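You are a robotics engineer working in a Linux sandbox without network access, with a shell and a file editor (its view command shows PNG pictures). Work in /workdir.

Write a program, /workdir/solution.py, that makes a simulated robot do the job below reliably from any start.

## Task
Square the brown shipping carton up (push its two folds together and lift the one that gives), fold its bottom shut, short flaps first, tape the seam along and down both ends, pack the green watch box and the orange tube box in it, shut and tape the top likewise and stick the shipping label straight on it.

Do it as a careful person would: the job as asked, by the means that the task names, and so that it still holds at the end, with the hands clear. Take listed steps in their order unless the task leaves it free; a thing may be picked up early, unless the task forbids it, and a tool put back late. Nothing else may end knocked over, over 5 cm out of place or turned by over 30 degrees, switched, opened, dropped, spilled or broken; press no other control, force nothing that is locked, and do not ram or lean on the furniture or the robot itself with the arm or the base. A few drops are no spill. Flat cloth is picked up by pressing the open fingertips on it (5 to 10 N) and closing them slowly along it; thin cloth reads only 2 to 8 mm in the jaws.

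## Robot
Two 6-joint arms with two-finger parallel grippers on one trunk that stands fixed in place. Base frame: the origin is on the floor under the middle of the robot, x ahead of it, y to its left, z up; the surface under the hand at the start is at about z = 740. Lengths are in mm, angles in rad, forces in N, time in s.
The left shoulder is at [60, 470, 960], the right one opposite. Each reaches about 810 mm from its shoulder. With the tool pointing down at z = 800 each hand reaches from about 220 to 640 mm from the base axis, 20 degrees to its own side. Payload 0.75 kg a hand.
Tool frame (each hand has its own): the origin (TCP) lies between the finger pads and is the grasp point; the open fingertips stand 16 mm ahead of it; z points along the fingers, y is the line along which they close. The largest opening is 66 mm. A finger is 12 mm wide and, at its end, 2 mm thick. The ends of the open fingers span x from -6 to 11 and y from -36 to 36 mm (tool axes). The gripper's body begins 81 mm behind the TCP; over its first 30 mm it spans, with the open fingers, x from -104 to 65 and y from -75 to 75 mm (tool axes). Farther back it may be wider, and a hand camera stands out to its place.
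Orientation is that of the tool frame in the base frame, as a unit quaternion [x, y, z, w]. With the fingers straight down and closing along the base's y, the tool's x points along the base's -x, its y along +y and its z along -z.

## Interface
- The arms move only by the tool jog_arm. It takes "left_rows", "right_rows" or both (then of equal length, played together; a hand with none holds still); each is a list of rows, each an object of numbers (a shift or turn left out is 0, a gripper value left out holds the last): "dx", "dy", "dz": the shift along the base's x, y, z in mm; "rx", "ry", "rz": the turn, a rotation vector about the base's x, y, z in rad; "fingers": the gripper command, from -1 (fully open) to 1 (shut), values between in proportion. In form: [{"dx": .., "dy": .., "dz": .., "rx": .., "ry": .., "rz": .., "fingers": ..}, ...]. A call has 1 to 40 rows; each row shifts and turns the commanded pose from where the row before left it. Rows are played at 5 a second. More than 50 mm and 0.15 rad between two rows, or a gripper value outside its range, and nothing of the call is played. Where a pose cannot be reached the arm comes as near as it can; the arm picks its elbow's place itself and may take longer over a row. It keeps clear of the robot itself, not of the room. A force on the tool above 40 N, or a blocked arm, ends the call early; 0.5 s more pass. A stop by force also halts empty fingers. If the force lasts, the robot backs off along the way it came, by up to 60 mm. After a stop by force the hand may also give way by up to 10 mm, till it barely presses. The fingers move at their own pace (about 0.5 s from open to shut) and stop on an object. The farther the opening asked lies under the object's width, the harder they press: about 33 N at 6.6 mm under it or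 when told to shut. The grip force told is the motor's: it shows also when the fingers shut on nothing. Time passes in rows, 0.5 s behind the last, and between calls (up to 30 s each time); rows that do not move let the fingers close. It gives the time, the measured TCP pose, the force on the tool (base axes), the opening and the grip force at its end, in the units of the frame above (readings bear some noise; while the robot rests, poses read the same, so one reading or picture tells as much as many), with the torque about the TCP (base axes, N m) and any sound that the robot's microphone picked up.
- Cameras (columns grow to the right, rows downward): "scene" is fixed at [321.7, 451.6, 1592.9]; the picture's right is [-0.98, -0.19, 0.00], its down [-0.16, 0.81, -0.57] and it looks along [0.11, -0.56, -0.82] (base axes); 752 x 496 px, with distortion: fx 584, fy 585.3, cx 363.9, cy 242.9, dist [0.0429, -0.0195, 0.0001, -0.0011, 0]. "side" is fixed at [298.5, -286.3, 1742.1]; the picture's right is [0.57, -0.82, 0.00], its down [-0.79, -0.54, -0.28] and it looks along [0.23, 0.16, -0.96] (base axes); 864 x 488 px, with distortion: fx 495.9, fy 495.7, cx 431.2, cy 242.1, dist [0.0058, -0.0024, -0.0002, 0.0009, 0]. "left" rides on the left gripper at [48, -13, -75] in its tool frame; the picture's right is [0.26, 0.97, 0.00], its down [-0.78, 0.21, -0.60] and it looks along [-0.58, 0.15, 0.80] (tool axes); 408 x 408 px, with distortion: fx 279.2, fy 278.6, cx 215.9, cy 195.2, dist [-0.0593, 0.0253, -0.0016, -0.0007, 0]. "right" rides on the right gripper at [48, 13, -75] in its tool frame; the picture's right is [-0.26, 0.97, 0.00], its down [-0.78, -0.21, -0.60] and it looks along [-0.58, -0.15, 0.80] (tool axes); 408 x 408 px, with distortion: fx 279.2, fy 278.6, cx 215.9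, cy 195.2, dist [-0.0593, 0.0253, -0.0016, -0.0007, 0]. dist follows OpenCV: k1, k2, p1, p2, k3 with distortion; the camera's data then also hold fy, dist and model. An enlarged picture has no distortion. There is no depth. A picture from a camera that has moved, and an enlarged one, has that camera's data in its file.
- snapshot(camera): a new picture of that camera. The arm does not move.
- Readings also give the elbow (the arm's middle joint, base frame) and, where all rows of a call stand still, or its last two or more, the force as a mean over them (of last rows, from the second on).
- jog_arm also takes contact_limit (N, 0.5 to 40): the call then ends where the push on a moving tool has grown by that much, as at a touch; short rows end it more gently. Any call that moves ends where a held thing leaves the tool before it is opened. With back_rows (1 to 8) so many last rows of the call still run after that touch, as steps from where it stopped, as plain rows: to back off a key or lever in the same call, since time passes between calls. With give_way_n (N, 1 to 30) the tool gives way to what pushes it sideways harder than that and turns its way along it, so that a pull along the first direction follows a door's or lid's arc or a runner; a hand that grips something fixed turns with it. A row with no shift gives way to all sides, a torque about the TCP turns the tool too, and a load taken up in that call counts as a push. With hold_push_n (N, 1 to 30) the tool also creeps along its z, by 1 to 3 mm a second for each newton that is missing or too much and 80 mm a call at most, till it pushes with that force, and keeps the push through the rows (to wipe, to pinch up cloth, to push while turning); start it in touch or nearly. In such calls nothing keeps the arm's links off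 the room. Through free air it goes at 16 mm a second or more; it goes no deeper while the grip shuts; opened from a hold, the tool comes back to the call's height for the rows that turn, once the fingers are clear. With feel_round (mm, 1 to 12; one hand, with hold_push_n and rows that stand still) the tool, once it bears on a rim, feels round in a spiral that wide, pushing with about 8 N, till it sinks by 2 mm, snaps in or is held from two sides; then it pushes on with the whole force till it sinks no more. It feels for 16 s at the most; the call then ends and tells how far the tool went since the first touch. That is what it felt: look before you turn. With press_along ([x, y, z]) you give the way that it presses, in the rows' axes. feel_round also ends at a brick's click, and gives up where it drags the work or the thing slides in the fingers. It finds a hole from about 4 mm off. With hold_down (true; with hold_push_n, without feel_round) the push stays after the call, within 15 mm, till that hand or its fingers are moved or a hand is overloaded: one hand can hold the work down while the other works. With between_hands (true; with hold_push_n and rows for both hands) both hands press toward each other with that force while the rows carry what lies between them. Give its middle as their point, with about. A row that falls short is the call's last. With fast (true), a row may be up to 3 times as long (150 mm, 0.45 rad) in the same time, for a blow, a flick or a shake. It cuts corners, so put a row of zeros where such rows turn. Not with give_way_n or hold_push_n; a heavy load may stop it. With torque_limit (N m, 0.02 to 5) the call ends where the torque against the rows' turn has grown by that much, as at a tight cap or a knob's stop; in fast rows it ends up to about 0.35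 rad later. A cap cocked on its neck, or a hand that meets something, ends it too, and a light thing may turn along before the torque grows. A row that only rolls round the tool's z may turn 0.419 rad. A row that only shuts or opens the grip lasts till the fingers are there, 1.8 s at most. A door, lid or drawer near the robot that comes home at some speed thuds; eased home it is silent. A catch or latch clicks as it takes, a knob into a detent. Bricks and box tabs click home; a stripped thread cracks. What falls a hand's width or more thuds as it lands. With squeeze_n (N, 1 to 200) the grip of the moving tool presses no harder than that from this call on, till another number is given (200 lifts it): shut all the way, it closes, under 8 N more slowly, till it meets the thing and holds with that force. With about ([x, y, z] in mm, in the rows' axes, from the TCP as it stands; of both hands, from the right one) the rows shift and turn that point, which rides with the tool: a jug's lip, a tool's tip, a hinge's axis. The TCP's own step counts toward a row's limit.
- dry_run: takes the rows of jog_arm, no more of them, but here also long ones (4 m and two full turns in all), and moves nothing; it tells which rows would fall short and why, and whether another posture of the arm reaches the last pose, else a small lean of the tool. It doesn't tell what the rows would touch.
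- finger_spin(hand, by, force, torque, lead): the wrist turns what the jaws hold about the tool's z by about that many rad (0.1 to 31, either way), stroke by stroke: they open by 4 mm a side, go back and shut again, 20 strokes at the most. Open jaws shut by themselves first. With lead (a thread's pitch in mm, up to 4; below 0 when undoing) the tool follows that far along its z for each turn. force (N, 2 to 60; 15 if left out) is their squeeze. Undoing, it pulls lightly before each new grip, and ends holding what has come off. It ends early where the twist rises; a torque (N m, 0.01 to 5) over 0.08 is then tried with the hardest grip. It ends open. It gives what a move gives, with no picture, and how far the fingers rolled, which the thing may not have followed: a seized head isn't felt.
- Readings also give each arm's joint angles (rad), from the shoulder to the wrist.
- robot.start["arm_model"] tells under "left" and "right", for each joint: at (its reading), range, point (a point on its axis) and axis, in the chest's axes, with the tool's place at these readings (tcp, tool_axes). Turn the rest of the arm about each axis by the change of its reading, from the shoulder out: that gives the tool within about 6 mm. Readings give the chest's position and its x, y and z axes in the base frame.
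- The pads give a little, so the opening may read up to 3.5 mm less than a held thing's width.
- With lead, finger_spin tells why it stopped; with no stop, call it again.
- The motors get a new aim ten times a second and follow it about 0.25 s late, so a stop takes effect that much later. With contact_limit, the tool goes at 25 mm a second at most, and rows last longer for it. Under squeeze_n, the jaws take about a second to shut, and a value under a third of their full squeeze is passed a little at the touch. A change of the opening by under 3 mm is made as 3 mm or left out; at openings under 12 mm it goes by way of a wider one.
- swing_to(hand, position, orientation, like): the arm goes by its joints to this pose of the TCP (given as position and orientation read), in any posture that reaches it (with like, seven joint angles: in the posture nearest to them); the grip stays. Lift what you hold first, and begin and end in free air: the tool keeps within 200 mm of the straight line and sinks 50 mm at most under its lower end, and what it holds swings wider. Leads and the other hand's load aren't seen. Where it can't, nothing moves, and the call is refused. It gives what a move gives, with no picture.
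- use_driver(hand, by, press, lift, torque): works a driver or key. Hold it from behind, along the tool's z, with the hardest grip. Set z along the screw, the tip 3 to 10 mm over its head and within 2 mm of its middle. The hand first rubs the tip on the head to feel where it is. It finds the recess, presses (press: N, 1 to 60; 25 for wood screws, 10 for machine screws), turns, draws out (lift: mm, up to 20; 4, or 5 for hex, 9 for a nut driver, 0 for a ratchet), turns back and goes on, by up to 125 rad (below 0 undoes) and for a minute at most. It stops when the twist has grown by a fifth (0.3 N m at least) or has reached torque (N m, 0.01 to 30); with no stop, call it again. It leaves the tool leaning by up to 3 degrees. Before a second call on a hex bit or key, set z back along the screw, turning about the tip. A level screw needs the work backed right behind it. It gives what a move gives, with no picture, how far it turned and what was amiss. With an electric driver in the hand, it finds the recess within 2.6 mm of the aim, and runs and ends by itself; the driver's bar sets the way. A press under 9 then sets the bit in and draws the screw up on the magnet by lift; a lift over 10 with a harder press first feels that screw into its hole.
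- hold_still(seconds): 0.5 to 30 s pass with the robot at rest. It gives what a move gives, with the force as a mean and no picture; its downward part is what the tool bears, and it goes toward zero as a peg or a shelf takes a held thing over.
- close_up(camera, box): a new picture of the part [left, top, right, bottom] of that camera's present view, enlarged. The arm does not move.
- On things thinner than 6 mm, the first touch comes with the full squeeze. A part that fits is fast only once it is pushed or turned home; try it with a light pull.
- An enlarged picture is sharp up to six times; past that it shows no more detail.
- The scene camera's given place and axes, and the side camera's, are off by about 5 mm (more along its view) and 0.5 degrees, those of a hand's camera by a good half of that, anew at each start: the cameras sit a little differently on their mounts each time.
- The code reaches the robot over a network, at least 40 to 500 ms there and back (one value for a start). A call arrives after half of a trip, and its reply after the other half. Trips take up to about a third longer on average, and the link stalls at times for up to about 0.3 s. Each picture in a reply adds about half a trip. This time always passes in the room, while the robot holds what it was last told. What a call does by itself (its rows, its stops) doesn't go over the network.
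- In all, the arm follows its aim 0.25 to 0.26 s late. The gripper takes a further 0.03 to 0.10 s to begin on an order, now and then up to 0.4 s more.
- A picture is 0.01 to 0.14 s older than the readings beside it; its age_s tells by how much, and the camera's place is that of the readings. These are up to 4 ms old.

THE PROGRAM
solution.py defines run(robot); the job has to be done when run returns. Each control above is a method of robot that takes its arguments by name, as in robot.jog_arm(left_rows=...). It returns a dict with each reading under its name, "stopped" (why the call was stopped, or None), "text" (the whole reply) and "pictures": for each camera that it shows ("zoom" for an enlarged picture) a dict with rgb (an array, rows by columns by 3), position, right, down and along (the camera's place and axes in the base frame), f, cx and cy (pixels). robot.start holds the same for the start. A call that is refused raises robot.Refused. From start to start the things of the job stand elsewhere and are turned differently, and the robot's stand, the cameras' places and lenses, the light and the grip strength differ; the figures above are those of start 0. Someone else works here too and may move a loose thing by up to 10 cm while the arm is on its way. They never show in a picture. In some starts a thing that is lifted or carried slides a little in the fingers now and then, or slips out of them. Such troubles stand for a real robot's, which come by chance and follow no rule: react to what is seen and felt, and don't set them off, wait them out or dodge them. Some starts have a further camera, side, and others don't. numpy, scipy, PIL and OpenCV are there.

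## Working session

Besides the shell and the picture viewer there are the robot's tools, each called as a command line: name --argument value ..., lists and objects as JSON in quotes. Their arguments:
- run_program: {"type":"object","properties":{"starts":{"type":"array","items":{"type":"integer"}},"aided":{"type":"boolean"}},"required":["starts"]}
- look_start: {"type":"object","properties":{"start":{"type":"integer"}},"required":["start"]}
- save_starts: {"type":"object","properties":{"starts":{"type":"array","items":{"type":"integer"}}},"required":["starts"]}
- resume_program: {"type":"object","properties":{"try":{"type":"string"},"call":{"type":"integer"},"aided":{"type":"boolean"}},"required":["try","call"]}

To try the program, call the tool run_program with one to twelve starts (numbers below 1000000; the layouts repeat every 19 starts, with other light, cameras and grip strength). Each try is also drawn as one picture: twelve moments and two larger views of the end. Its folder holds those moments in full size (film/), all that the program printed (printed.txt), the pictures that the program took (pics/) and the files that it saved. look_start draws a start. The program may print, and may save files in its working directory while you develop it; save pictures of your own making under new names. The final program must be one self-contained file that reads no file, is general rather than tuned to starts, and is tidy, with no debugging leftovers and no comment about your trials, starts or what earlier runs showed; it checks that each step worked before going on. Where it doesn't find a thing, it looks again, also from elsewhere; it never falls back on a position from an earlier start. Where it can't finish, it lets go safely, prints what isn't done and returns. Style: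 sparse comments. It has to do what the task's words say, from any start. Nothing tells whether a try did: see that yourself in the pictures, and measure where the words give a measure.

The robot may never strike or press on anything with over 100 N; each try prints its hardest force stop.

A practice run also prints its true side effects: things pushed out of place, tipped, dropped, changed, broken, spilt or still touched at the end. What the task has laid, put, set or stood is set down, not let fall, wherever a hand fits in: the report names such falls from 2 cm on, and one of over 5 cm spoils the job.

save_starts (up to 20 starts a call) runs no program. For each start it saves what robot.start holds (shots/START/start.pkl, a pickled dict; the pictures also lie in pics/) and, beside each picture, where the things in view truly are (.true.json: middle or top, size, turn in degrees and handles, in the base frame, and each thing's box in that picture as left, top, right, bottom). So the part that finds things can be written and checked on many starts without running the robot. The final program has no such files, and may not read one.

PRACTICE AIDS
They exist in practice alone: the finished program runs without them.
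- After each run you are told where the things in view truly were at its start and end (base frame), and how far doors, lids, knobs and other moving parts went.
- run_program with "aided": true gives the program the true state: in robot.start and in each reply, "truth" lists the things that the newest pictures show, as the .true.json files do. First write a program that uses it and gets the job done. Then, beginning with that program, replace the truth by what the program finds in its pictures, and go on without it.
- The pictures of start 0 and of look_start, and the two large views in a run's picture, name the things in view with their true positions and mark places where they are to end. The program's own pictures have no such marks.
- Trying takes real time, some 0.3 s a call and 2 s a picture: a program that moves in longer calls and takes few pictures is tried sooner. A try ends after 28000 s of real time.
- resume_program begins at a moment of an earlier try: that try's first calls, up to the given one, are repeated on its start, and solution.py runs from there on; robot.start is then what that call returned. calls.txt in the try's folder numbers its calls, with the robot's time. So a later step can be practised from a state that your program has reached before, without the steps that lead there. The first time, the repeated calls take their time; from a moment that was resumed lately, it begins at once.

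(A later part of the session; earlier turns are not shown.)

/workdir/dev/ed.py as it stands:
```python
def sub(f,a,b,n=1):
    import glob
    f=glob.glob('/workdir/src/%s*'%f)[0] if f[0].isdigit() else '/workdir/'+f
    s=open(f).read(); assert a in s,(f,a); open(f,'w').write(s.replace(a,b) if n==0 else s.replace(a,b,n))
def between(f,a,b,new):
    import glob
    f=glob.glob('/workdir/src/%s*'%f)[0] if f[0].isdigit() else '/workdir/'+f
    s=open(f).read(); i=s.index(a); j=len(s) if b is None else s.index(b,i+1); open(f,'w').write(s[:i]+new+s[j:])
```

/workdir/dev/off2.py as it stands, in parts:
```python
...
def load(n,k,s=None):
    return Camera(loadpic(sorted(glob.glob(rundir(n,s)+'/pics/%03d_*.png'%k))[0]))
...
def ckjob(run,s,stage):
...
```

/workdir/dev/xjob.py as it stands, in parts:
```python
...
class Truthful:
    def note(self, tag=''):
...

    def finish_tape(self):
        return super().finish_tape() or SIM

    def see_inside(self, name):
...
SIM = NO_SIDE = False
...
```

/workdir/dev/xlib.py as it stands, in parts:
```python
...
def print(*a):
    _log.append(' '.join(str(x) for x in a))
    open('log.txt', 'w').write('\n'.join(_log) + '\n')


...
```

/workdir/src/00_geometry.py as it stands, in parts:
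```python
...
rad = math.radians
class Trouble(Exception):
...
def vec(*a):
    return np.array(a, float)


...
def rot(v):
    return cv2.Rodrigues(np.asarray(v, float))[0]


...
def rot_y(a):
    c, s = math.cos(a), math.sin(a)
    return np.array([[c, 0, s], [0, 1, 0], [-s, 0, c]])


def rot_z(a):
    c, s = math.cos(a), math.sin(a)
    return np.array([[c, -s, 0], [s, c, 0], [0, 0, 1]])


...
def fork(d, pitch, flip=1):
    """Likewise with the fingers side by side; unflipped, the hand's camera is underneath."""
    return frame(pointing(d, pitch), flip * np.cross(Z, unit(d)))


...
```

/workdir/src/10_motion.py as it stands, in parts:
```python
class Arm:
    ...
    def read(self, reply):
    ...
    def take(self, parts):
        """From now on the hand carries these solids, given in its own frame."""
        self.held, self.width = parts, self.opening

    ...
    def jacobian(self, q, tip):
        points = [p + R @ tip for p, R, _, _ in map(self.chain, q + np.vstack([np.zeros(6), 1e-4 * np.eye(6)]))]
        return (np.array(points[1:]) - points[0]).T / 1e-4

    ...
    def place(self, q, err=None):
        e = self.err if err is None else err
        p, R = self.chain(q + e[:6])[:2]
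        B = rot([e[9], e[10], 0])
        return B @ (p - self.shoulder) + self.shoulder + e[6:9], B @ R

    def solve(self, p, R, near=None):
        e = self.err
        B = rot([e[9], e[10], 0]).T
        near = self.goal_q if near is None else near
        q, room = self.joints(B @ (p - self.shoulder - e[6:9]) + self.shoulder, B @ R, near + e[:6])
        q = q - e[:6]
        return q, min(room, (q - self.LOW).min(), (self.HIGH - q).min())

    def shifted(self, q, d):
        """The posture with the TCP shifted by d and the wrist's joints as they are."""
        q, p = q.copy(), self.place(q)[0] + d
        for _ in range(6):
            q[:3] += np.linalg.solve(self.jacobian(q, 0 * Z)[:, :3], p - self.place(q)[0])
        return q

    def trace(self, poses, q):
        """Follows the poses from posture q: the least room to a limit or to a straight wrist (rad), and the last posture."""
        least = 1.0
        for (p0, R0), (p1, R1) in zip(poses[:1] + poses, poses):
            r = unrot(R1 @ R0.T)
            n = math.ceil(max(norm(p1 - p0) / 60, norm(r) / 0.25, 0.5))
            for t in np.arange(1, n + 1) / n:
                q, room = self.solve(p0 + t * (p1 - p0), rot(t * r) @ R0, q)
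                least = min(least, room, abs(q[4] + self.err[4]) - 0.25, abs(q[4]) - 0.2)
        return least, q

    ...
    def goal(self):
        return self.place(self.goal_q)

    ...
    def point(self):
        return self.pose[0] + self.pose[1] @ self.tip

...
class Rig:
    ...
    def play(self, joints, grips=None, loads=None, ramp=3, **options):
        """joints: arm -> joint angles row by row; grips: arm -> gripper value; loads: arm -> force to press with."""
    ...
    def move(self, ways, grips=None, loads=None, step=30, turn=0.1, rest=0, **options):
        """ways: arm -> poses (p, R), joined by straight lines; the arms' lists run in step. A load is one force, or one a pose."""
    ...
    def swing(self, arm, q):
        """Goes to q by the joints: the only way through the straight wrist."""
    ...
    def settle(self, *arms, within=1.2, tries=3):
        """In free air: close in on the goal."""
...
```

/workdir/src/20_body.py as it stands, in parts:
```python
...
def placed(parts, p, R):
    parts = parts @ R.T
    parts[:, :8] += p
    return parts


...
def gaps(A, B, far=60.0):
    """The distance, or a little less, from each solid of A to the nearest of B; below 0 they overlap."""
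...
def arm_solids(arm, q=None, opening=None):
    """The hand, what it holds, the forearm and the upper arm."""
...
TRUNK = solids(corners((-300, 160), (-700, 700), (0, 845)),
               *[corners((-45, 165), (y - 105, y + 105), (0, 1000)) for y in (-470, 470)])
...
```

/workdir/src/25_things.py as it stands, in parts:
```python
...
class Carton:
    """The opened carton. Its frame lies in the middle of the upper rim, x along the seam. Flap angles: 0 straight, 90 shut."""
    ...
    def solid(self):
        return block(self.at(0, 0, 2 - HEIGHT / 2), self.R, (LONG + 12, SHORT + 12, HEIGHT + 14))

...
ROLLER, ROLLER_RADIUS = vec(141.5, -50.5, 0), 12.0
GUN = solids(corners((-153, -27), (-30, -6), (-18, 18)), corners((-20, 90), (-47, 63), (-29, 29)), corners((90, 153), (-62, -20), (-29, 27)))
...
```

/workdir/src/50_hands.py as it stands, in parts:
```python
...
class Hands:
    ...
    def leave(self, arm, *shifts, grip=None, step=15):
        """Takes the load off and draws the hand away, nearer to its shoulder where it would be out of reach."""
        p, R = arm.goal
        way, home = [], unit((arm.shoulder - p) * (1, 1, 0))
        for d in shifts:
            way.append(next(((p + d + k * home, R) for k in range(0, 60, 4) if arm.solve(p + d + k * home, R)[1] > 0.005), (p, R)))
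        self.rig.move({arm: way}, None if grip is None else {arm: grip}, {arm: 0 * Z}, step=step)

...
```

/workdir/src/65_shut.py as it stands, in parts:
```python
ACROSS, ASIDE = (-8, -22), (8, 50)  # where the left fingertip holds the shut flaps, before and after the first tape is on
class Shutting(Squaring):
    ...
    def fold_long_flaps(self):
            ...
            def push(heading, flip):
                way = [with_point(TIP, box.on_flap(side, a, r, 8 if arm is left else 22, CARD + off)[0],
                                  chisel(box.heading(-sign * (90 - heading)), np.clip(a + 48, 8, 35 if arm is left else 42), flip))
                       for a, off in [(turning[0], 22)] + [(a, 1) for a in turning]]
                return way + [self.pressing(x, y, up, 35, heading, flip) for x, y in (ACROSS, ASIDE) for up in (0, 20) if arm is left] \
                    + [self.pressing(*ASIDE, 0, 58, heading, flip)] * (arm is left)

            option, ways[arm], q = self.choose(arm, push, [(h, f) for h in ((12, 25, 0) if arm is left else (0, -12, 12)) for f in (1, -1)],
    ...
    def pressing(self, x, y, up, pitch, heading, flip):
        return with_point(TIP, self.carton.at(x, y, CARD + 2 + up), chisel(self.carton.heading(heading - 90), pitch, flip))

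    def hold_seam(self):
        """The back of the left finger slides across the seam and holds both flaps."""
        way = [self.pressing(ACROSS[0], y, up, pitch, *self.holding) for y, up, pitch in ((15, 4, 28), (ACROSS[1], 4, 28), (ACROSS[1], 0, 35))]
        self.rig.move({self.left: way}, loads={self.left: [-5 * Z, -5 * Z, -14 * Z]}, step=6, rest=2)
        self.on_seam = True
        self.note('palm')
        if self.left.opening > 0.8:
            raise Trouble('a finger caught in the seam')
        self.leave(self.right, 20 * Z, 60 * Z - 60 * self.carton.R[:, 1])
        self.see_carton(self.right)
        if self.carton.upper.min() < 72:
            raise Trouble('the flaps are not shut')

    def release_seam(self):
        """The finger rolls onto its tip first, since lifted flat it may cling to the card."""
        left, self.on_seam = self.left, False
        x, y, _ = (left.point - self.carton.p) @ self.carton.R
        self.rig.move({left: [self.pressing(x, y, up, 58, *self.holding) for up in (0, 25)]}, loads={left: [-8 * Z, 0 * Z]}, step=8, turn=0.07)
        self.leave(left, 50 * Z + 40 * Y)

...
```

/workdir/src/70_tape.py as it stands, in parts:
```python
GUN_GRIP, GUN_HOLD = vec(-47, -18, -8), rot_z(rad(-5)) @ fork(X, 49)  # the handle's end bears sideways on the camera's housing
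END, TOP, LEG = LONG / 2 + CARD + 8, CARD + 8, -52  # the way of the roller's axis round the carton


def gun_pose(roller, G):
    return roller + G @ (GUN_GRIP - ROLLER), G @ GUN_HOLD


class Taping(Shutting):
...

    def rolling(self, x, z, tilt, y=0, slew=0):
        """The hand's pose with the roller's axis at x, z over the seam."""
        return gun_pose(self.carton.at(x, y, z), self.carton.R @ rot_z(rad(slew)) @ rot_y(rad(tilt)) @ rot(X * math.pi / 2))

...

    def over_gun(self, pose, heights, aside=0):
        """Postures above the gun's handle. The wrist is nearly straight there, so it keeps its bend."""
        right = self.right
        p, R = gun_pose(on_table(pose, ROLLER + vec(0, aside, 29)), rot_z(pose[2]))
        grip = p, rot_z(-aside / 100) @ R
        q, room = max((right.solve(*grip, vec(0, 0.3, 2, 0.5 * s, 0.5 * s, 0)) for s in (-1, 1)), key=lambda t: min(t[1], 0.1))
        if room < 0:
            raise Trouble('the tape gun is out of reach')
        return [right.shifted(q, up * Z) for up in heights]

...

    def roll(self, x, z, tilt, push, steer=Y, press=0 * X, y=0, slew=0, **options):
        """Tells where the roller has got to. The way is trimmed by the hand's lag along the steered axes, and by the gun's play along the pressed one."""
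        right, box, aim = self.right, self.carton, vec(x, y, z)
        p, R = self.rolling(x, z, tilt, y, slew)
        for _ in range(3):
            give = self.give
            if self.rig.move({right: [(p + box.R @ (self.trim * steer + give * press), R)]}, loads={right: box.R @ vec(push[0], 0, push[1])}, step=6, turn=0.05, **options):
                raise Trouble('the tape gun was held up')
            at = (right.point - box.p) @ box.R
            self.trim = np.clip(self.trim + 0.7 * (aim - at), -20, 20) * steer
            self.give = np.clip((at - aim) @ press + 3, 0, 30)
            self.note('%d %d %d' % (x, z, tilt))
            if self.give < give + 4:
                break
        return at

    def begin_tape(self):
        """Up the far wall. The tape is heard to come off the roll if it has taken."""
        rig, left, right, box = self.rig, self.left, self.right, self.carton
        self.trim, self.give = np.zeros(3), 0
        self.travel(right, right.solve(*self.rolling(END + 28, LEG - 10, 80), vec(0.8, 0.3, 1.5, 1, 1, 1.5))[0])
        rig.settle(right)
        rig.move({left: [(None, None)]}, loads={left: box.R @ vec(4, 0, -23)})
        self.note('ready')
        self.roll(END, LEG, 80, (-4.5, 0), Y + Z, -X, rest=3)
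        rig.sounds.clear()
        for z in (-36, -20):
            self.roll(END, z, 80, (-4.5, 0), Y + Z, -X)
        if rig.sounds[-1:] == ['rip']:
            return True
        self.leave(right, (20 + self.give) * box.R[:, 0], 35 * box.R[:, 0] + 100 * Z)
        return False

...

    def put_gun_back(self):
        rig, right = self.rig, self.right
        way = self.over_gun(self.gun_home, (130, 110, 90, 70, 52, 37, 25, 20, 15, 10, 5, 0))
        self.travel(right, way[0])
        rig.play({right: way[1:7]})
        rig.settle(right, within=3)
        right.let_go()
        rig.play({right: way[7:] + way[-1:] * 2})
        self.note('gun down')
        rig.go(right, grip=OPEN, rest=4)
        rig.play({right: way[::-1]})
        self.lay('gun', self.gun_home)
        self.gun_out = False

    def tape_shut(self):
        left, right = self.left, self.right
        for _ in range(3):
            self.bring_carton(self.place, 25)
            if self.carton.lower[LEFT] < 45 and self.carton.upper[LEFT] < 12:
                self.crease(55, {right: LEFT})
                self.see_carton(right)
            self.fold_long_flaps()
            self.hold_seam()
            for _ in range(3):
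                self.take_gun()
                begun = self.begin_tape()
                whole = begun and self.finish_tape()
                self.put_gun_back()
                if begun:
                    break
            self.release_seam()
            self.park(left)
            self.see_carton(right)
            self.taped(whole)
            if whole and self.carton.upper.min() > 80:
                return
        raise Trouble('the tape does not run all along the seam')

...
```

View /workdir/v/a.png

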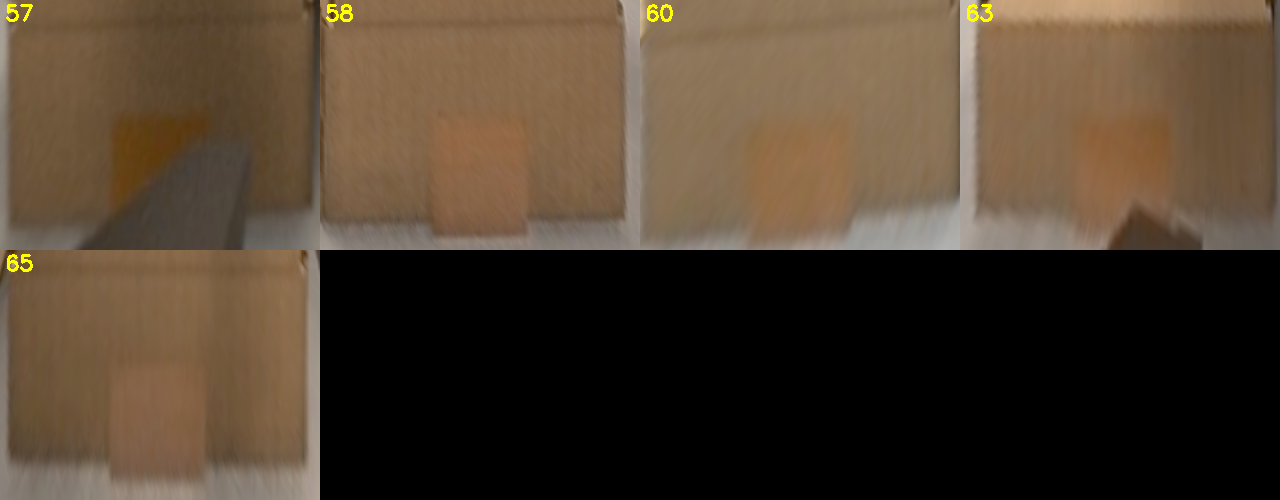

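```bash
cd /workdir && sed -n 1,52p dev/off2.py | cut -c1-220; cat dev/mk.sh; cat dev/exp_normal.py; sed -n '150,260p' dev/xjob.py | cut -c1-260
```

```text
import json,glob,pickle,sys,os
exec(''.join(open(f).read() for f in sorted(glob.glob('/workdir/src/[0-8]*.py'))))
from PIL import Image
np.set_printoptions(precision=1, suppress=True, linewidth=200)
def rundir(n=None,s=None):
    return sorted(glob.glob('/workdir/runs/'+('' if n is None else '%03d'%n)+'*'+('' if s is None else 'start%d'%s)))[-1]
def loadpic(path):
    d=json.load(open(path[:-4]+'.json')); d['rgb']=np.array(Image.open(path).convert('RGB')); return d
def load(n,k,s=None):
    return Camera(loadpic(sorted(glob.glob(rundir(n,s)+'/pics/%03d_*.png'%k))[0]))
def rect(cam,o,ex,ey,xr,yr,s=3,grid=20,g=0.7):
    xs=np.arange(xr[0],xr[1],1/s); ys=np.arange(yr[1],yr[0],-1/s)
    P=np.asarray(o,float)+xs[None,:,None]*np.asarray(ex,float)+ys[:,None,None]*np.asarray(ey,float)
    uv=cam.project(P).astype(np.float32)
    im=cv2.remap(cam.rgb,uv[...,0],uv[...,1],cv2.INTER_LINEAR)
    im=(255*(im/255.)**g).astype(np.uint8)
    if grid:
        o2=im.copy()
        for x in range(int(np.ceil(xr[0]/grid)*grid),int(xr[1]),grid):
            c=int((x-xr[0])*s); cv2.line(o2,(c,0),(c,im.shape[0]),(0,255,255),1); cv2.putText(im,str(x),(c+1,10),0,0.33,(0,0,255))
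        for y in range(int(np.ceil(yr[0]/grid)*grid),int(yr[1]),grid):
            c=int((yr[1]-y)*s); cv2.line(o2,(0,c),(im.shape[1],c),(0,255,255),1); cv2.putText(im,str(y),(1,c-2),0,0.33,(0,0,255))
        im=cv2.addWeighted(im,0.75,o2,0.25,0)
    return im
def save(im,n='a'): Image.fromarray(im).save('/workdir/v/%s.png'%n)
def tile(ims,cols,W,H=None):
    H=H or int(W*0.66); out=np.zeros((H*((len(ims)+cols-1)//cols),W*cols,3),np.uint8)
    for k,a in enumerate(ims):
        s=min(W/a.shape[1],H/a.shape[0]); a=cv2.resize(a,(int(a.shape[1]*s),int(a.shape[0]*s)),interpolation=cv2.INTER_AREA)
        out[(k//cols)*H:(k//cols)*H+a.shape[0],(k%cols)*W:(k%cols)*W+a.shape[1]]=a
    return out
def outline(im,mask,col=(0,255,255)):
    im=np.ascontiguousarray(im); cv2.drawContours(im,cv2.findContours(mask.astype(np.uint8),cv2.RETR_LIST,cv2.CHAIN_APPROX_NONE)[0],-1,col,1); return im
def start(s): return pickle.load(open('/workdir/shots/%d/start.pkl'%s,'rb'))
def truth(s):
    T={}
    for f in glob.glob('/workdir/shots/%d/pics/*.true.json'%s):
        for t in json.load(open(f))['things']: T[t['name'].replace('brown shipping ','')]=t
    return T
class Stub:
    def __init__(self,s): self.start=start(s)
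def undump(path):
    d=pickle.load(open(path,'rb')); V=[]
    for v in d['views']:
        cam=Camera.__new__(Camera); cam.__dict__.update(v['cam']); cam.rgb=np.ascontiguousarray(cv2.imdecode(v['png'],1)[...,::-1])
        V.append(View(cam,np.unpackbits(v['free'])[:cam.rgb.shape[0]*cam.rgb.shape[1]].reshape(cam.rgb.shape[:2]),v['grey']))
    d['views']=V; return d
def dots(im,cam,P,col=(0,255,255),r=1):
    for u in cam.project(P): cv2.circle(im,(int(round(u[0]*4)),int(round(u[1]*4))),int(4*r),col,-1,cv2.LINE_AA,2)
def crop(im,cam,P,pad=15):
    u=cam.project(P); a=np.maximum(0,u.min(0)-pad).astype(int); b=(u.max(0)+pad).astype(int); c=im[a[1]:b[1],a[0]:b[0]]
    return c if c.size else im
#!/bin/bash
# mk.sh [run-dir-prefix stage]   (embeds the checkpoint after that stage)
cd /workdir; cat src/[0-8]*.py dev/xlib.py dev/xjob.py > solution.py
python3 - "$@" >> solution.py <<'P'
import sys,glob,pickle,zlib
a=sys.argv[1:]
if len(a)>1:
    d=sorted(glob.glob('/workdir/runs/%s'%a[0]) or glob.glob('/workdir/runs/%s*'%a[0]))[-1]; b=open(d+'/ck%02d.pkl'%int(a[1]),'rb').read()
    print('STATE =',repr(b)); s=pickle.loads(zlib.decompress(b)); sys.stderr.write('resume %s call %d after %s\n'%(d.split('/')[-1],s['n'],s['done'][-1]))
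else: print('STATE = None')
P
cat dev/exp.py >> solution.py; python3 -m py_compile solution.py
class Dev(Truthful, Job):
    labels = ('laying',)


def run(robot):
    xrun(robot, Dev, 99, STATE)
        try:
            super().see_carton(arm, bends)
        except Trouble:
            if not (CRUTCH and self.true_carton(False)): raise
            ok = False
        c = self.true_carton(False)
        if c:
            c.upper = np.where(np.isnan(c.upper), self.carton.upper, c.upper)
            if not ok or norm((c.pose - self.carton.pose) * (1, 1, 100)) > 7 or abs(c.upper - self.carton.upper).max() > 14 or abs(c.skew - self.carton.skew) > 5:
                print('  VISION FAIL')
                if CRUTCH: self.carton = prior.moved(c.pose).but(skew=c.skew, upper=c.upper)
        self.note('seen')

    def fitted(self, box, clear, shown, arm):
        c = self.true_carton(False)
        print('  fit%s views %d clear %.2f shown %.1f' % (' ' if arm else '?', len(self.seen), clear, shown),
              *(('err', np.round(box.p - c.p).astype(int), '%.0f skew %.0f' % (np.degrees(wrap(box.yaw - c.yaw)), box.skew - c.skew), np.round(np.nan_to_num(box.upper - c.upper)).astype(int)) if c else (box.pose, box.skew, box.upper)))
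        self.dump('carton', self.seen, prior=self.carton.__dict__, true=c and c.__dict__, arm=bool(arm))

    def taped(self, *what):
        print('  TAPE', what)


CRUTCH = False
SIM = NO_SIDE = False


def freeze(v):
    if isinstance(v, Carton): return ('Carton', v.__dict__)
    if isinstance(v, Camera): return ('Camera', {k: x for k, x in v.__dict__.items() if k not in ('rgb', 'given')}, v.rgb.shape)
    if isinstance(v, Arm): return ('Arm', v.name)
    if isinstance(v, tuple) and v and isinstance(v[0], Arm): return None
    return v


def thaw(v, rig):
    if isinstance(v, tuple) and v and isinstance(v[0], str):
        if v[0] == 'Carton': return Carton(**v[1])
        if v[0] == 'Arm': return rig.arms[v[1]]
        if v[0] == 'Camera':
            cam = Camera.__new__(Camera); cam.__dict__.update(v[1]); cam.rgb = np.zeros(v[2], np.uint8); return cam
    return v


def xrun(robot, cls, stages, state=None):
    """Runs the stages, with a checkpoint after each."""
    if NO_SIDE and 'side' in robot.start.get('pictures', {}): del robot.start['pictures']['side']
    robot = Counting(robot)
    job = cls(robot); rig = job.rig; JOBS.append(job)
    done = []
    if state:
        d = pickle.loads(zlib.decompress(state))
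        robot.n, done = d['n'], d['done']
        RAW.update(d['RAW']); GAUGE[:] = d['GAUGE']; TR.update({n: gauged(t) for n, t in RAW.items()})
        for h, a in rig.arms.items():
            a.__dict__.update({k: thaw(v, rig) for k, v in d['arms'][h].items()}); a.read(robot.start) if not SIM else None
        rig.fixed_err = d['fixed_err']; rig.fixed = {n: thaw(c, rig) for n, c in d['fixed'].items()}
        for k, v in d['job'].items(): setattr(job, k, thaw(v, rig))
        if SIM:
            for a in rig.arms.values(): robot.robot.sync(a)
    rig.heard(robot.start)
    for i, (name, step) in enumerate(job.steps()[:stages]):
        if i < len(done): continue
        print('==', i, name, 't=%.0f' % rig.last['time_s'], 'calls', robot.n, 'cpu %.0f' % time.process_time())
        try:
            job.persist(step)
        except Trouble as e:
            print('GAVE UP', e); job.note('trouble')
            if SIM: raise
            return job
        done.append(name)
        plain = {k: freeze(v) for k, v in job.__dict__.items() if k not in ('rig', 'left', 'right', 'shots', 'asked', 'seen')}
        d = dict(n=robot.n, done=done, RAW=RAW, GAUGE=GAUGE, arms={h: {k: freeze(v) for k, v in a.__dict__.items()} for h, a in rig.arms.items()}, fixed_err=rig.fixed_err, job=plain,
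                 fixed={n: freeze(c) for n, c in rig.fixed.items()})
        open('ck%02d.pkl' % i, 'wb').write(zlib.compress(pickle.dumps(d)))
    print('== end t=%.0f' % rig.last['time_s'], 'calls', robot.n, 'cpu %.0f' % time.process_time())
    return job
```

```bash
cd /workdir && cp -r src src_074 && cat > /tmp/k1.py <<'E'
exec(open('/workdir/dev/off2.py').read())
np.set_printoptions(precision=2)
job=ckjob(74,58,3); r=job.right; r.err[:]=0
for pitch in (49,45):
  GUN_HOLD = rot_z(rad(-5)) @ fork(X, pitch)
  for (x,y) in ((370,-95),(400,-95),(370,-185),(400,-140)):
    for z in (922,848):
        job.carton=Carton(vec(x,y,z),np.eye(3))
        out=''
        for tilt in (70,80):
            way=[job.rolling(END+28,LEG-10,80),job.rolling(END,LEG,80),job.rolling(END,20,80)]+[job.rolling(a,TOP,tilt) for a in (70,0,-100)]+[job.rolling(-120,30,tilt)]
            q=r.solve(*way[0],vec(0.8,0.3,1.5,1,1,1.5))[0]; room,q=r.trace(way,q); out+=' t%d room %.2f q456 %s'%(tilt,room,q[3:])
        T=[]
        for tilt in range(20,80,2):
            for slew in range(-40,41,2):
                q=r.solve(*job.rolling(-120,30,tilt,0,slew),vec(0.8,0.3,1.5,1,1,1.5))[0]; T.append((abs(q[4]),tilt,slew))
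        qn,room=r.solve(*job.rolling(-END,LEG,24),vec(0.8,0.3,1.5,1,-1,1.5))
        print(pitch,x,y,z,out,'cross',min(T)[1:],'near',qn,'%.2f'%room)
E
python3 /tmp/k1.py
```

```text
49 370 -95 922  t70 room 0.45 q456 [0.3  0.74 2.4 ] t80 room 0.54 q456 [0.55 0.91 2.26] cross (24, 28) near [ 1.9  -0.05  2.46  1.35 -0.94  1.21] 0.64
49 370 -95 848  t70 room 0.22 q456 [0.43 0.5  2.25] t80 room 0.44 q456 [0.69 0.7  2.06] cross (40, 20) near [ 1.9   0.22  2.5   1.15 -1.04  1.56] 0.60
49 400 -95 922  t70 room 0.25 q456 [0.4  0.77 2.27] t80 room 0.25 q456 [0.6  0.95 2.18] cross (26, 24) near [ 1.78 -0.07  2.48  1.24 -0.87  1.24] 0.62
49 400 -95 848  t70 room 0.27 q456 [0.55 0.54 2.08] t80 room 0.49 q456 [0.74 0.75 1.98] cross (40, 16) near [ 1.78  0.21  2.53  1.02 -1.01  1.6 ] 0.57
49 370 -185 922  t70 room 0.60 q456 [0.49 0.88 2.15] t80 room 0.80 q456 [0.68 1.07 2.04] cross (20, 28) near [ 2.08 -0.32  2.73  1.49 -1.06  1.19] 0.37
49 370 -185 848  t70 room 0.40 q456 [0.63 0.67 1.96] t80 room 0.62 q456 [0.8  0.88 1.84] cross (24, 26) near [ 2.08  0.08  2.79  1.26 -1.15  1.69] 0.31
49 400 -140 922  t70 room 0.46 q456 [0.49 0.82 2.15] t80 room 0.46 q456 [0.66 1.01 2.08] cross (20, 24) near [ 1.83 -0.21  2.63  1.28 -0.9   1.24] 0.47
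49 400 -140 848  t70 room 0.34 q456 [0.64 0.61 1.94] t80 room 0.56 q456 [0.79 0.83 1.87] cross (36, 16) near [ 1.83  0.13  2.69  1.03 -1.06  1.67] 0.41
45 370 -95 922  t70 room 0.43 q456 [0.21 0.81 2.49] t80 room 0.43 q456 [0.46 0.97 2.34] cross (22, 32) near [ 1.92 -0.03  2.41  1.46 -0.98  1.12] 0.69
45 370 -95 848  t70 room 0.28 q456 [0.28 0.57 2.4 ] t80 room 0.48 q456 [0.57 0.76 2.18] cross (36, 26) near [ 1.92  0.22  2.46  1.28 -1.04  1.47] 0.64
45 400 -95 922  t70 room 0.15 q456 [0.3  0.83 2.37] t80 room 0.15 q456 [0.51 1.01 2.26] cross (24, 28) near [ 1.81 -0.06  2.44  1.37 -0.9   1.15] 0.66
45 400 -95 848  t70 room 0.32 q456 [0.39 0.6  2.24] t80 room 0.53 q456 [0.61 0.8  2.1 ] cross (36, 22) near [ 1.81  0.21  2.49  1.15 -1.    1.51] 0.61
45 370 -185 922  t70 room 0.64 q456 [0.38 0.93 2.26] t80 room 0.81 q456 [0.59 1.11 2.13] cross (20, 30) near [ 2.1  -0.29  2.68  1.59 -1.1   1.13] 0.42
45 370 -185 848  t70 room 0.42 q456 [0.47 0.7  2.12] t80 room 0.63 q456 [0.68 0.91 1.95] cross (22, 30) near [ 2.1   0.07  2.75  1.38 -1.14  1.6 ] 0.35
45 400 -140 922  t70 room 0.36 q456 [0.37 0.88 2.25] t80 room 0.36 q456 [0.57 1.06 2.16] cross (20, 28) near [ 1.86 -0.19  2.59  1.4  -0.94  1.16] 0.51
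45 400 -140 848  t70 room 0.37 q456 [0.48 0.65 2.1 ] t80 room 0.59 q456 [0.67 0.86 1.98] cross (32, 22) near [ 1.86  0.12  2.64  1.17 -1.05  1.58] 0.46
```

```bash
cd /workdir && cat > /tmp/k2.py <<'E'
exec(open('/workdir/dev/off2.py').read())
np.set_printoptions(precision=2)
job=ckjob(74,58,3); r=job.right; r.err[:]=0
L=pickle.load(open('/workdir/v/layouts.pkl','rb'))
for k in range(19):
    pose=L[k]['poses']['gun']; out=''
    for pitch in (49,45,42):
        GUN_HOLD = rot_z(rad(-5)) @ fork(X, pitch)
        q=job.over_gun(pose,(0,),4)[0]; out+='  %s trunk %.0f'%(q[3:],gaps(arm_solids(r,q,66)[:-2],TRUNK).min())
    print(k,np.round(pose[:2]),'%.0f'%np.degrees(pose[2]),out)
E
python3 /tmp/k2.py; grep -h -B1 -A3 "TROUBLE" runs/074_start57/log.txt | cut -c1-200 | head -40
```

```text
0 [ 499. -509.] 10   [-0.45 -0.45  0.18] trunk 60  [-0.4  -0.58  0.12] trunk 60  [-0.38 -0.67  0.09] trunk 60
1 [ 381. -522.] 3   [-0.29 -0.78 -0.03] trunk -9  [-0.29 -0.93 -0.06] trunk -19  [-0.3  -1.05 -0.09] trunk -26
2 [ 491. -484.] 3   [-0.   -0.48  0.  ] trunk 60  [-0.   -0.61  0.  ] trunk 60  [-0.   -0.71  0.  ] trunk 60
3 [ 484. -573.] 10   [-0.83 -0.48  0.34] trunk 60  [-0.75 -0.58  0.24] trunk 60  [-0.71 -0.67  0.19] trunk 60
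4 [ 386. -651.] 12   [-1.34 -0.62  0.39] trunk 46  [-1.29 -0.7   0.29] trunk 33  [-1.26 -0.77  0.23] trunk 23
5 [ 422. -489.] 11   [-0.36 -0.65  0.04] trunk 35  [-0.35 -0.79 -0.  ] trunk 25  [-0.35 -0.9  -0.03] trunk 18
6 [ 497. -458.] 15   [-0.37 -0.46  0.15] trunk 60  [-0.34 -0.59  0.1 ] trunk 60  [-0.32 -0.68  0.07] trunk 60
7 [ 435. -445.] 17   [-0.33 -0.62  0.05] trunk 49  [-0.31 -0.75  0.01] trunk 39  [-0.31 -0.86 -0.01] trunk 32
8 [ 460. -629.] 3   [-0.84 -0.49  0.34] trunk 60  [-0.77 -0.6   0.24] trunk 60  [-0.73 -0.68  0.18] trunk 60
9 [ 454. -478.] 3   [ 0.01 -0.58 -0.  ] trunk 60  [ 0.01 -0.72 -0.  ] trunk 55  [ 0.01 -0.82 -0.  ] trunk 48
10 [ 437. -414.] 2   [ 0.38 -0.62 -0.06] trunk 47  [ 0.37 -0.76 -0.02] trunk 37  [ 0.36 -0.86  0.01] trunk 30
11 [ 379. -535.] 4   [-0.39 -0.76 -0.03] trunk -10  [-0.4  -0.91 -0.07] trunk -20  [-0.4  -1.02 -0.1 ] trunk -27
12 [ 494. -501.] 3   [-0.12 -0.47  0.05] trunk 60  [-0.11 -0.6   0.03] trunk 60  [-0.11 -0.69  0.02] trunk 60
13 [ 456. -499.] 18   [-0.7  -0.55  0.2 ] trunk 60  [-0.66 -0.67  0.12] trunk 60  [-0.64 -0.76  0.08] trunk 54
14 [ 510. -544.] 8   [-0.58 -0.42  0.27] trunk 60  [-0.51 -0.54  0.19] trunk 60  [-0.48 -0.63  0.14] trunk 60
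15 [ 468. -543.] 10   [-0.63 -0.52  0.21] trunk 60  [-0.58 -0.63  0.14] trunk 60  [-0.56 -0.72  0.09] trunk 60
16 [ 440. -417.] 7   [ 0.19 -0.61 -0.03] trunk 54  [ 0.19 -0.75 -0.01] trunk 44  [ 0.18 -0.86  0.01] trunk 37
17 [ 476. -508.] 12   [-0.5  -0.51  0.17] trunk 60  [-0.46 -0.63  0.11] trunk 60  [-0.44 -0.72  0.07] trunk 60
18 [ 461. -507.] 8   [-0.34 -0.55  0.09] trunk 60  [-0.32 -0.68  0.05] trunk 60  [-0.31 -0.78  0.03] trunk 58
  NOTE heard: snap, thud / stopped in row 22 (right hand): the held thing left the tool; the commanded pose is now the measured one
TROUBLE something slipped out of the right hand
trouble    t=1342 L [11 48  3] [0 1 4] op 0.0 0.0 [ 406 -128  848] yaw 5 tilt 0 skew -2 [91 90 90 90] [90 90 90 90]
  fit  views 3 clear 0.31 shown 2.9 err [ 0 -1  0] -0 skew 2 [-1  0  0  0]
seen       t=1357 R [ 21 -37  71] [0 0 2] op 0.0 65.9 [ 406 -128  848] yaw 5 tilt 0 skew -2 [91 90 90 90] [90 90 90 90]
--
  match gun     [ 302 -208]   15 views 4 clear 0.02 shown 1.5 like -1.01 err [151 -62] 19
TROUBLE the gun is not to be seen
trouble    t=1417 L [-10 -22   3] [-1  3  8] op 0.0 65.7 [ 406 -128  848] yaw 5 tilt 0 skew -2 [91 90 90 90] [90 90 90 90]
TROUBLE the left hand cannot reach [ 397. -142.  867.]
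trouble    t=1417 L [-10 -22   3] [-1  3  8] op 0.0 65.7 [ 406 -128  848] yaw 5 tilt 0 skew -2 [91 90 90 90] [90 90 90 90]
  fit  views 3 clear 0.29 shown 3.0 err [1 0 0] 0 skew 2 [-1  0  0  0]
  fit  views 3 clear 0.29 shown 3.0 err [1 0 0] 0 skew 2 [-1  0  0  0]
--
  match gun     [ 333 -213]   47 views 4 clear -0.07 shown 1.2 like -0.67 err [182 -67] 51
TROUBLE the gun is not to be seen
trouble    t=1494 L [ -7 -22   3] [-1  3  8] op 0.0 65.9 [ 406 -128  848] yaw 5 tilt 0 skew -2 [91 90 90 90] [90 90 90 90]
GAVE UP the left hand cannot reach [ 400. -142.  867.]
trouble    t=1494 L [ -7 -22   3] [-1  3  8] op 0.0 65.9 [ 406 -128  848] yaw 5 tilt 0 skew -2 [91 90 90 90] [90 90 90 90]
```

```bash
cd /workdir && cat dev/ed.py && python3 - <<'E'
exec(open('/workdir/dev/ed.py').read())
between('70','    def rolling(self','    def over_gun','''    def rolling(self, x, z, tilt):
        """The hand's pose with the roller's axis at x, z over the seam."""
        return gun_pose(self.carton.at(x, 0, z), self.carton.R @ rot_y(rad(tilt)) @ rot(X * math.pi / 2))

''')
sub('70','steer=Y, press=0 * X, y=0, slew=0, **options','steer=Y, press=0 * X, **options')
sub('70','''vec(x, y, z)
        p, R = self.rolling(x, z, tilt, y, slew)''','''vec(x, 0, z)
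        p, R = self.rolling(x, z, tilt)''')
sub('70','''        for z in (-36, -20):
            self.roll(END, z, 80, (-4.5, 0), Y + Z, -X)''','''        for z, tilt in ((-36, 78), (-20, 75)):
            self.roll(END, z, tilt, (-4.5, 0), Y + Z, -X)''')
between('70','    def finish_tape','    def put_gun_back','''    def along_seam(self):
        """Round the far edge and along the seam. The gun stays upright, which pries least at the fingers."""
        rig, left, box, roll = self.rig, self.left, self.carton, self.roll
        wall = roll(END, -5, UPRIGHT, (-4.5, 0), Y + Z, -X)[0] + 2
        roll(wall + 2, 6, UPRIGHT, (-6, 0), Y + Z)
        at, up = roll(wall + 1, TOP + 5, UPRIGHT, (-5, 0), Y + Z), 5
        while at[0] > wall - 17 and up < 28:
            at, up = roll(wall - 8, TOP + up, UPRIGHT, (-3, 0), Y + 0.7 * Z), up + 4
        roll(wall - 10, TOP, UPRIGHT, (-3, -8))
        if roll(70, TOP, UPRIGHT, (-2, -7), Y, -Z)[0] > 80:
            raise Trouble('the roller caught on the far corner')
        way = [(None, None), (left.goal[0] + 18 * Z, None)] + [self.pressing(*ASIDE, up, 35, *self.holding) for up in (18, 0, 0)]
        rig.move({left: way}, loads={left: [0 * Z] * 4 + [box.R @ vec(-2, 0, -20)]}, step=8, rest=2)
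        self.note('aside')
        rig.sounds.clear()
        for x in (36, 2, -32, -66, -100):
            roll(x, TOP, UPRIGHT, (-2, -6), Y, -Z)
        return 'snap' not in rig.sounds and rig.sounds.count('rip') > 3

    def lower_gun(self, x, z):
        """Turns the gun from upright to low about the hovering roller; the wrist passes through straight."""
        rig, right, spot = self.rig, self.right, self.carton.at(x, 0, z)
        rig.move({right: [(right.goal[0] + (spot[2] - right.point[2]) * Z, None), self.rolling(x, z, UPRIGHT)]}, loads={right: 0 * Z}, step=8)
        q0 = right.goal_q
        q1 = right.solve(*self.rolling(x, z, LOW), q0 * (1, 1, 1, 1, -1, 1))[0]

        def bent(angle):
            return right.reaching(q0 + (q1 - q0) * (q0[4] - angle) / (q0[4] - q1[4]), spot, right.tip)

        if (rig.play({right: [bent(a) for a in np.linspace(q0[4], 0.16, 12)]}) or rig.swing(right, bent(-0.16))
                or rig.play({right: [bent(a) for a in np.linspace(-0.16, q1[4], 14)]})):
            raise Trouble('the tape gun was held up')
        rig.settle(right)
        self.note('after')

    def down_near_wall(self):
        rig, right, box = self.rig, self.right, self.carton
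        self.lower_gun(-END - 16, TOP + 18)
        self.trim, self.give = np.zeros(3), 0
        self.roll(-END - 16, -6, LOW, (0, 0), Y + Z)
        self.roll(-END, -6, LOW, (7.5, -1), Y, X)
        joined = 'snap' not in rig.sounds
        rig.sounds.clear()
        for z in (-20, -34, LEG + 4):
            self.roll(-END, z, LOW, (7.5, -1), Y, X)
        self.note('near leg')
        laid = rig.sounds[:1] == ['rip']
        self.leave(right, -(25 + self.give) * box.R[:, 0] - 4 * Z, -(30 + self.give) * box.R[:, 0] + 100 * Z)
        self.note('taped')
        return joined and laid

''')
sub('70',"""whole = begun and self.finish_tape()
""","""whole = begun and self.along_seam() & self.down_near_wall()
""")
sub('70',"# the way of the roller's axis round the carton\n","# the way of the roller's axis round the carton\nUPRIGHT, LOW = 72, 24  # the gun's tilt\n")
sub('70',"right.shifted(q, up * Z) for up in heights","right.reaching(q, grip[0] + up * Z) for up in heights")
between('10','    def shifted','    def trace','''    def reaching(self, q, P, tip=np.zeros(3)):
        """The posture with this point of the tool at P and the wrist's joints as they are."""
        q = q.copy()
        for _ in range(6):
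            p, R = self.place(q)
            q[:3] += np.linalg.solve(self.jacobian(q, tip)[:, :3], P - p - R @ tip)
        return q

''')
sub('65',"((15, 4, 28), (ACROSS[1], 4, 28), (ACROSS[1], 0, 35))]","((15, 9, 28), (ACROSS[1], 9, 28), (ACROSS[1], 0, 35))]")
sub('65',"[-5 * Z, -5 * Z, -14 * Z]","[-3 * Z, -3 * Z, -14 * Z]")
sub('65',"""        self.rig.move({left: [self.pressing(x, y, up, 58, *self.holding) for up in (0, 25)]}""","""        pitch = next((a for a in range(58, 35, -3) if left.solve(*self.pressing(x, y, 25, a, *self.holding))[1] > 0.02), 35)
        self.rig.move({left: [self.pressing(x, y, up, pitch, *self.holding) for up in (0, 25)]}""")
sub('65',""" \\
                    + [self.pressing(*ASIDE, 0, 58, heading, flip)] * (arm is left)""","")
E
grep -n "shifted" src/*.py dev/x*.py; python3 - <<'E'
s=open('/workdir/dev/xjob.py').read()
s=s.replace('''    def finish_tape(self):
        return super().finish_tape() or SIM
''','''    def along_seam(self):
        r = super().along_seam()
        if not r: print('  TAPE seam not heard')
        return r or SIM

    def down_near_wall(self):
        return super().down_near_wall() or SIM
''')
open('/workdir/dev/xjob.py','w').write(s)
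E
cat dev/simall; dev/simall
```

```text
def sub(f,a,b,n=1):
    import glob
    f=glob.glob('/workdir/src/%s*'%f)[0] if f[0].isdigit() else '/workdir/'+f
    s=open(f).read(); assert a in s,(f,a); open(f,'w').write(s.replace(a,b) if n==0 else s.replace(a,b,n))
def between(f,a,b,new):
    import glob
    f=glob.glob('/workdir/src/%s*'%f)[0] if f[0].isdigit() else '/workdir/'+f
    s=open(f).read(); i=s.index(a); j=len(s) if b is None else s.index(b,i+1); open(f,'w').write(s[:i]+new+s[j:])
#!/bin/bash
# simall "starts" [args]
st=${1:-$(seq 0 18)}; shift
echo $st | tr ' ' '\n' | xargs -P2 -I{} sh -c "OMP_NUM_THREADS=1 python3 /workdir/dev/sim.py {} $* > /tmp/sim_{}.log 2>&1"
```

```bash
cd /workdir && for i in $(seq 0 18); do echo "$i: $(grep -E 'TROUBLE|GAVE|Error|== end' /tmp/sim_$i.log | tail -1)"; done; cat > /tmp/k3.py <<'E'
exec(open('/workdir/dev/off2.py').read())
np.set_printoptions(precision=2)
job=ckjob(74,58,3); r=job.right; r.err[:]=0; r.tip=GUN_HOLD.T @ (ROLLER - GUN_GRIP); r.take(placed(GUN, -GUN_HOLD.T @ GUN_GRIP, GUN_HOLD.T))
for (x,y) in ((370,-95),(400,-95),(370,-185)):
  for z in (922,848):
    job.carton=box=Carton(vec(x,y,z),np.eye(3)); spot=box.at(-END-16,0,TOP+18)
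    q0=r.solve(*job.rolling(-END-16,TOP+18,72),vec(0.8,0.3,1.5,1,1,1.5))[0]; q1=r.solve(*job.rolling(-END-16,TOP+18,24),q0*(1,1,1,1,-1,1))[0]
    bent=lambda a:r.reaching(q0+(q1-q0)*(q0[4]-a)/(q0[4]-q1[4]),spot,r.tip)
    a,b=bent(.16),bent(-.16); m=(a+b)/2; p,R=r.place(m); G=R@GUN_HOLD.T
    qs=[bent(a) for a in np.linspace(q0[4],q1[4],12)]
    print(x,y,z,q0,q1,'mid off',p+R@r.tip-spot,'gun z',G[:,2],'box',min(gaps(arm_solids(r,q,22),box.solid()).min() for q in qs).round(),'trunk',min(gaps(arm_solids(r,q,22)[:-2],TRUNK).min() for q in qs).round())
E
python3 /tmp/k3.py
```

```text
0: == end t=853 calls 417 cpu 12
1: == end t=825 calls 397 cpu 13
2: == end t=797 calls 402 cpu 12
3: == end t=866 calls 423 cpu 13
4: == end t=890 calls 422 cpu 15
5: == end t=848 calls 406 cpu 12
6: == end t=848 calls 421 cpu 12
7: == end t=836 calls 406 cpu 13
8: == end t=926 calls 442 cpu 19
9: == end t=867 calls 419 cpu 13
10: == end t=844 calls 413 cpu 11
11: == end t=833 calls 408 cpu 13
12: == end t=797 calls 401 cpu 10
13: == end t=875 calls 424 cpu 12
14: == end t=878 calls 434 cpu 14
15: == end t=848 calls 410 cpu 11
16: == end t=828 calls 416 cpu 12
17: == end t=871 calls 425 cpu 13
18: == end t=834 calls 401 cpu 11
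370 -95 922 [ 1.09 -0.32  1.88  0.32  0.76  2.42] [ 1.96 -0.23  2.31  1.63 -0.96  0.79] mid off [-2.93  6.22  3.12] gun z [ 0.09 -0.92 -0.39] box 9.0 trunk 37.0
370 -95 848 [ 1.09 -0.29  2.1   0.45  0.52  2.26] [ 1.96 -0.06  2.43  1.42 -0.98  1.16] mid off [-2.88  5.84  1.15] gun z [ 0.01 -0.97 -0.24] box 12.0 trunk 46.0
400 -95 922 [ 1.   -0.27  1.83  0.42  0.79  2.29] [ 1.85 -0.27  2.34  1.58 -0.86  0.78] mid off [-1.91  6.07  2.76] gun z [ 0.07 -0.94 -0.34] box 10.0 trunk 47.0
400 -95 848 [ 1.   -0.24  2.05  0.57  0.56  2.1 ] [ 1.85 -0.08  2.46  1.32 -0.9   1.18] mid off [-1.78  5.13  0.56] gun z [-0.   -0.98 -0.21] box 13.0 trunk 55.0
370 -185 922 [ 0.87 -0.57  2.06  0.5   0.9   2.18] [ 2.16 -0.53  2.54  1.75 -1.15  0.75] mid off [-1.94  4.05  4.43] gun z [ 0.08 -0.78 -0.62] box 3.0 trunk -78.0
370 -185 848 [ 0.87 -0.56  2.3   0.63  0.69  1.99] [ 2.16 -0.31  2.69  1.57 -1.12  1.15] mid off [-1.8   3.8   2.66] gun z [-0.04 -0.91 -0.41] box 8.0 trunk -65.0
```

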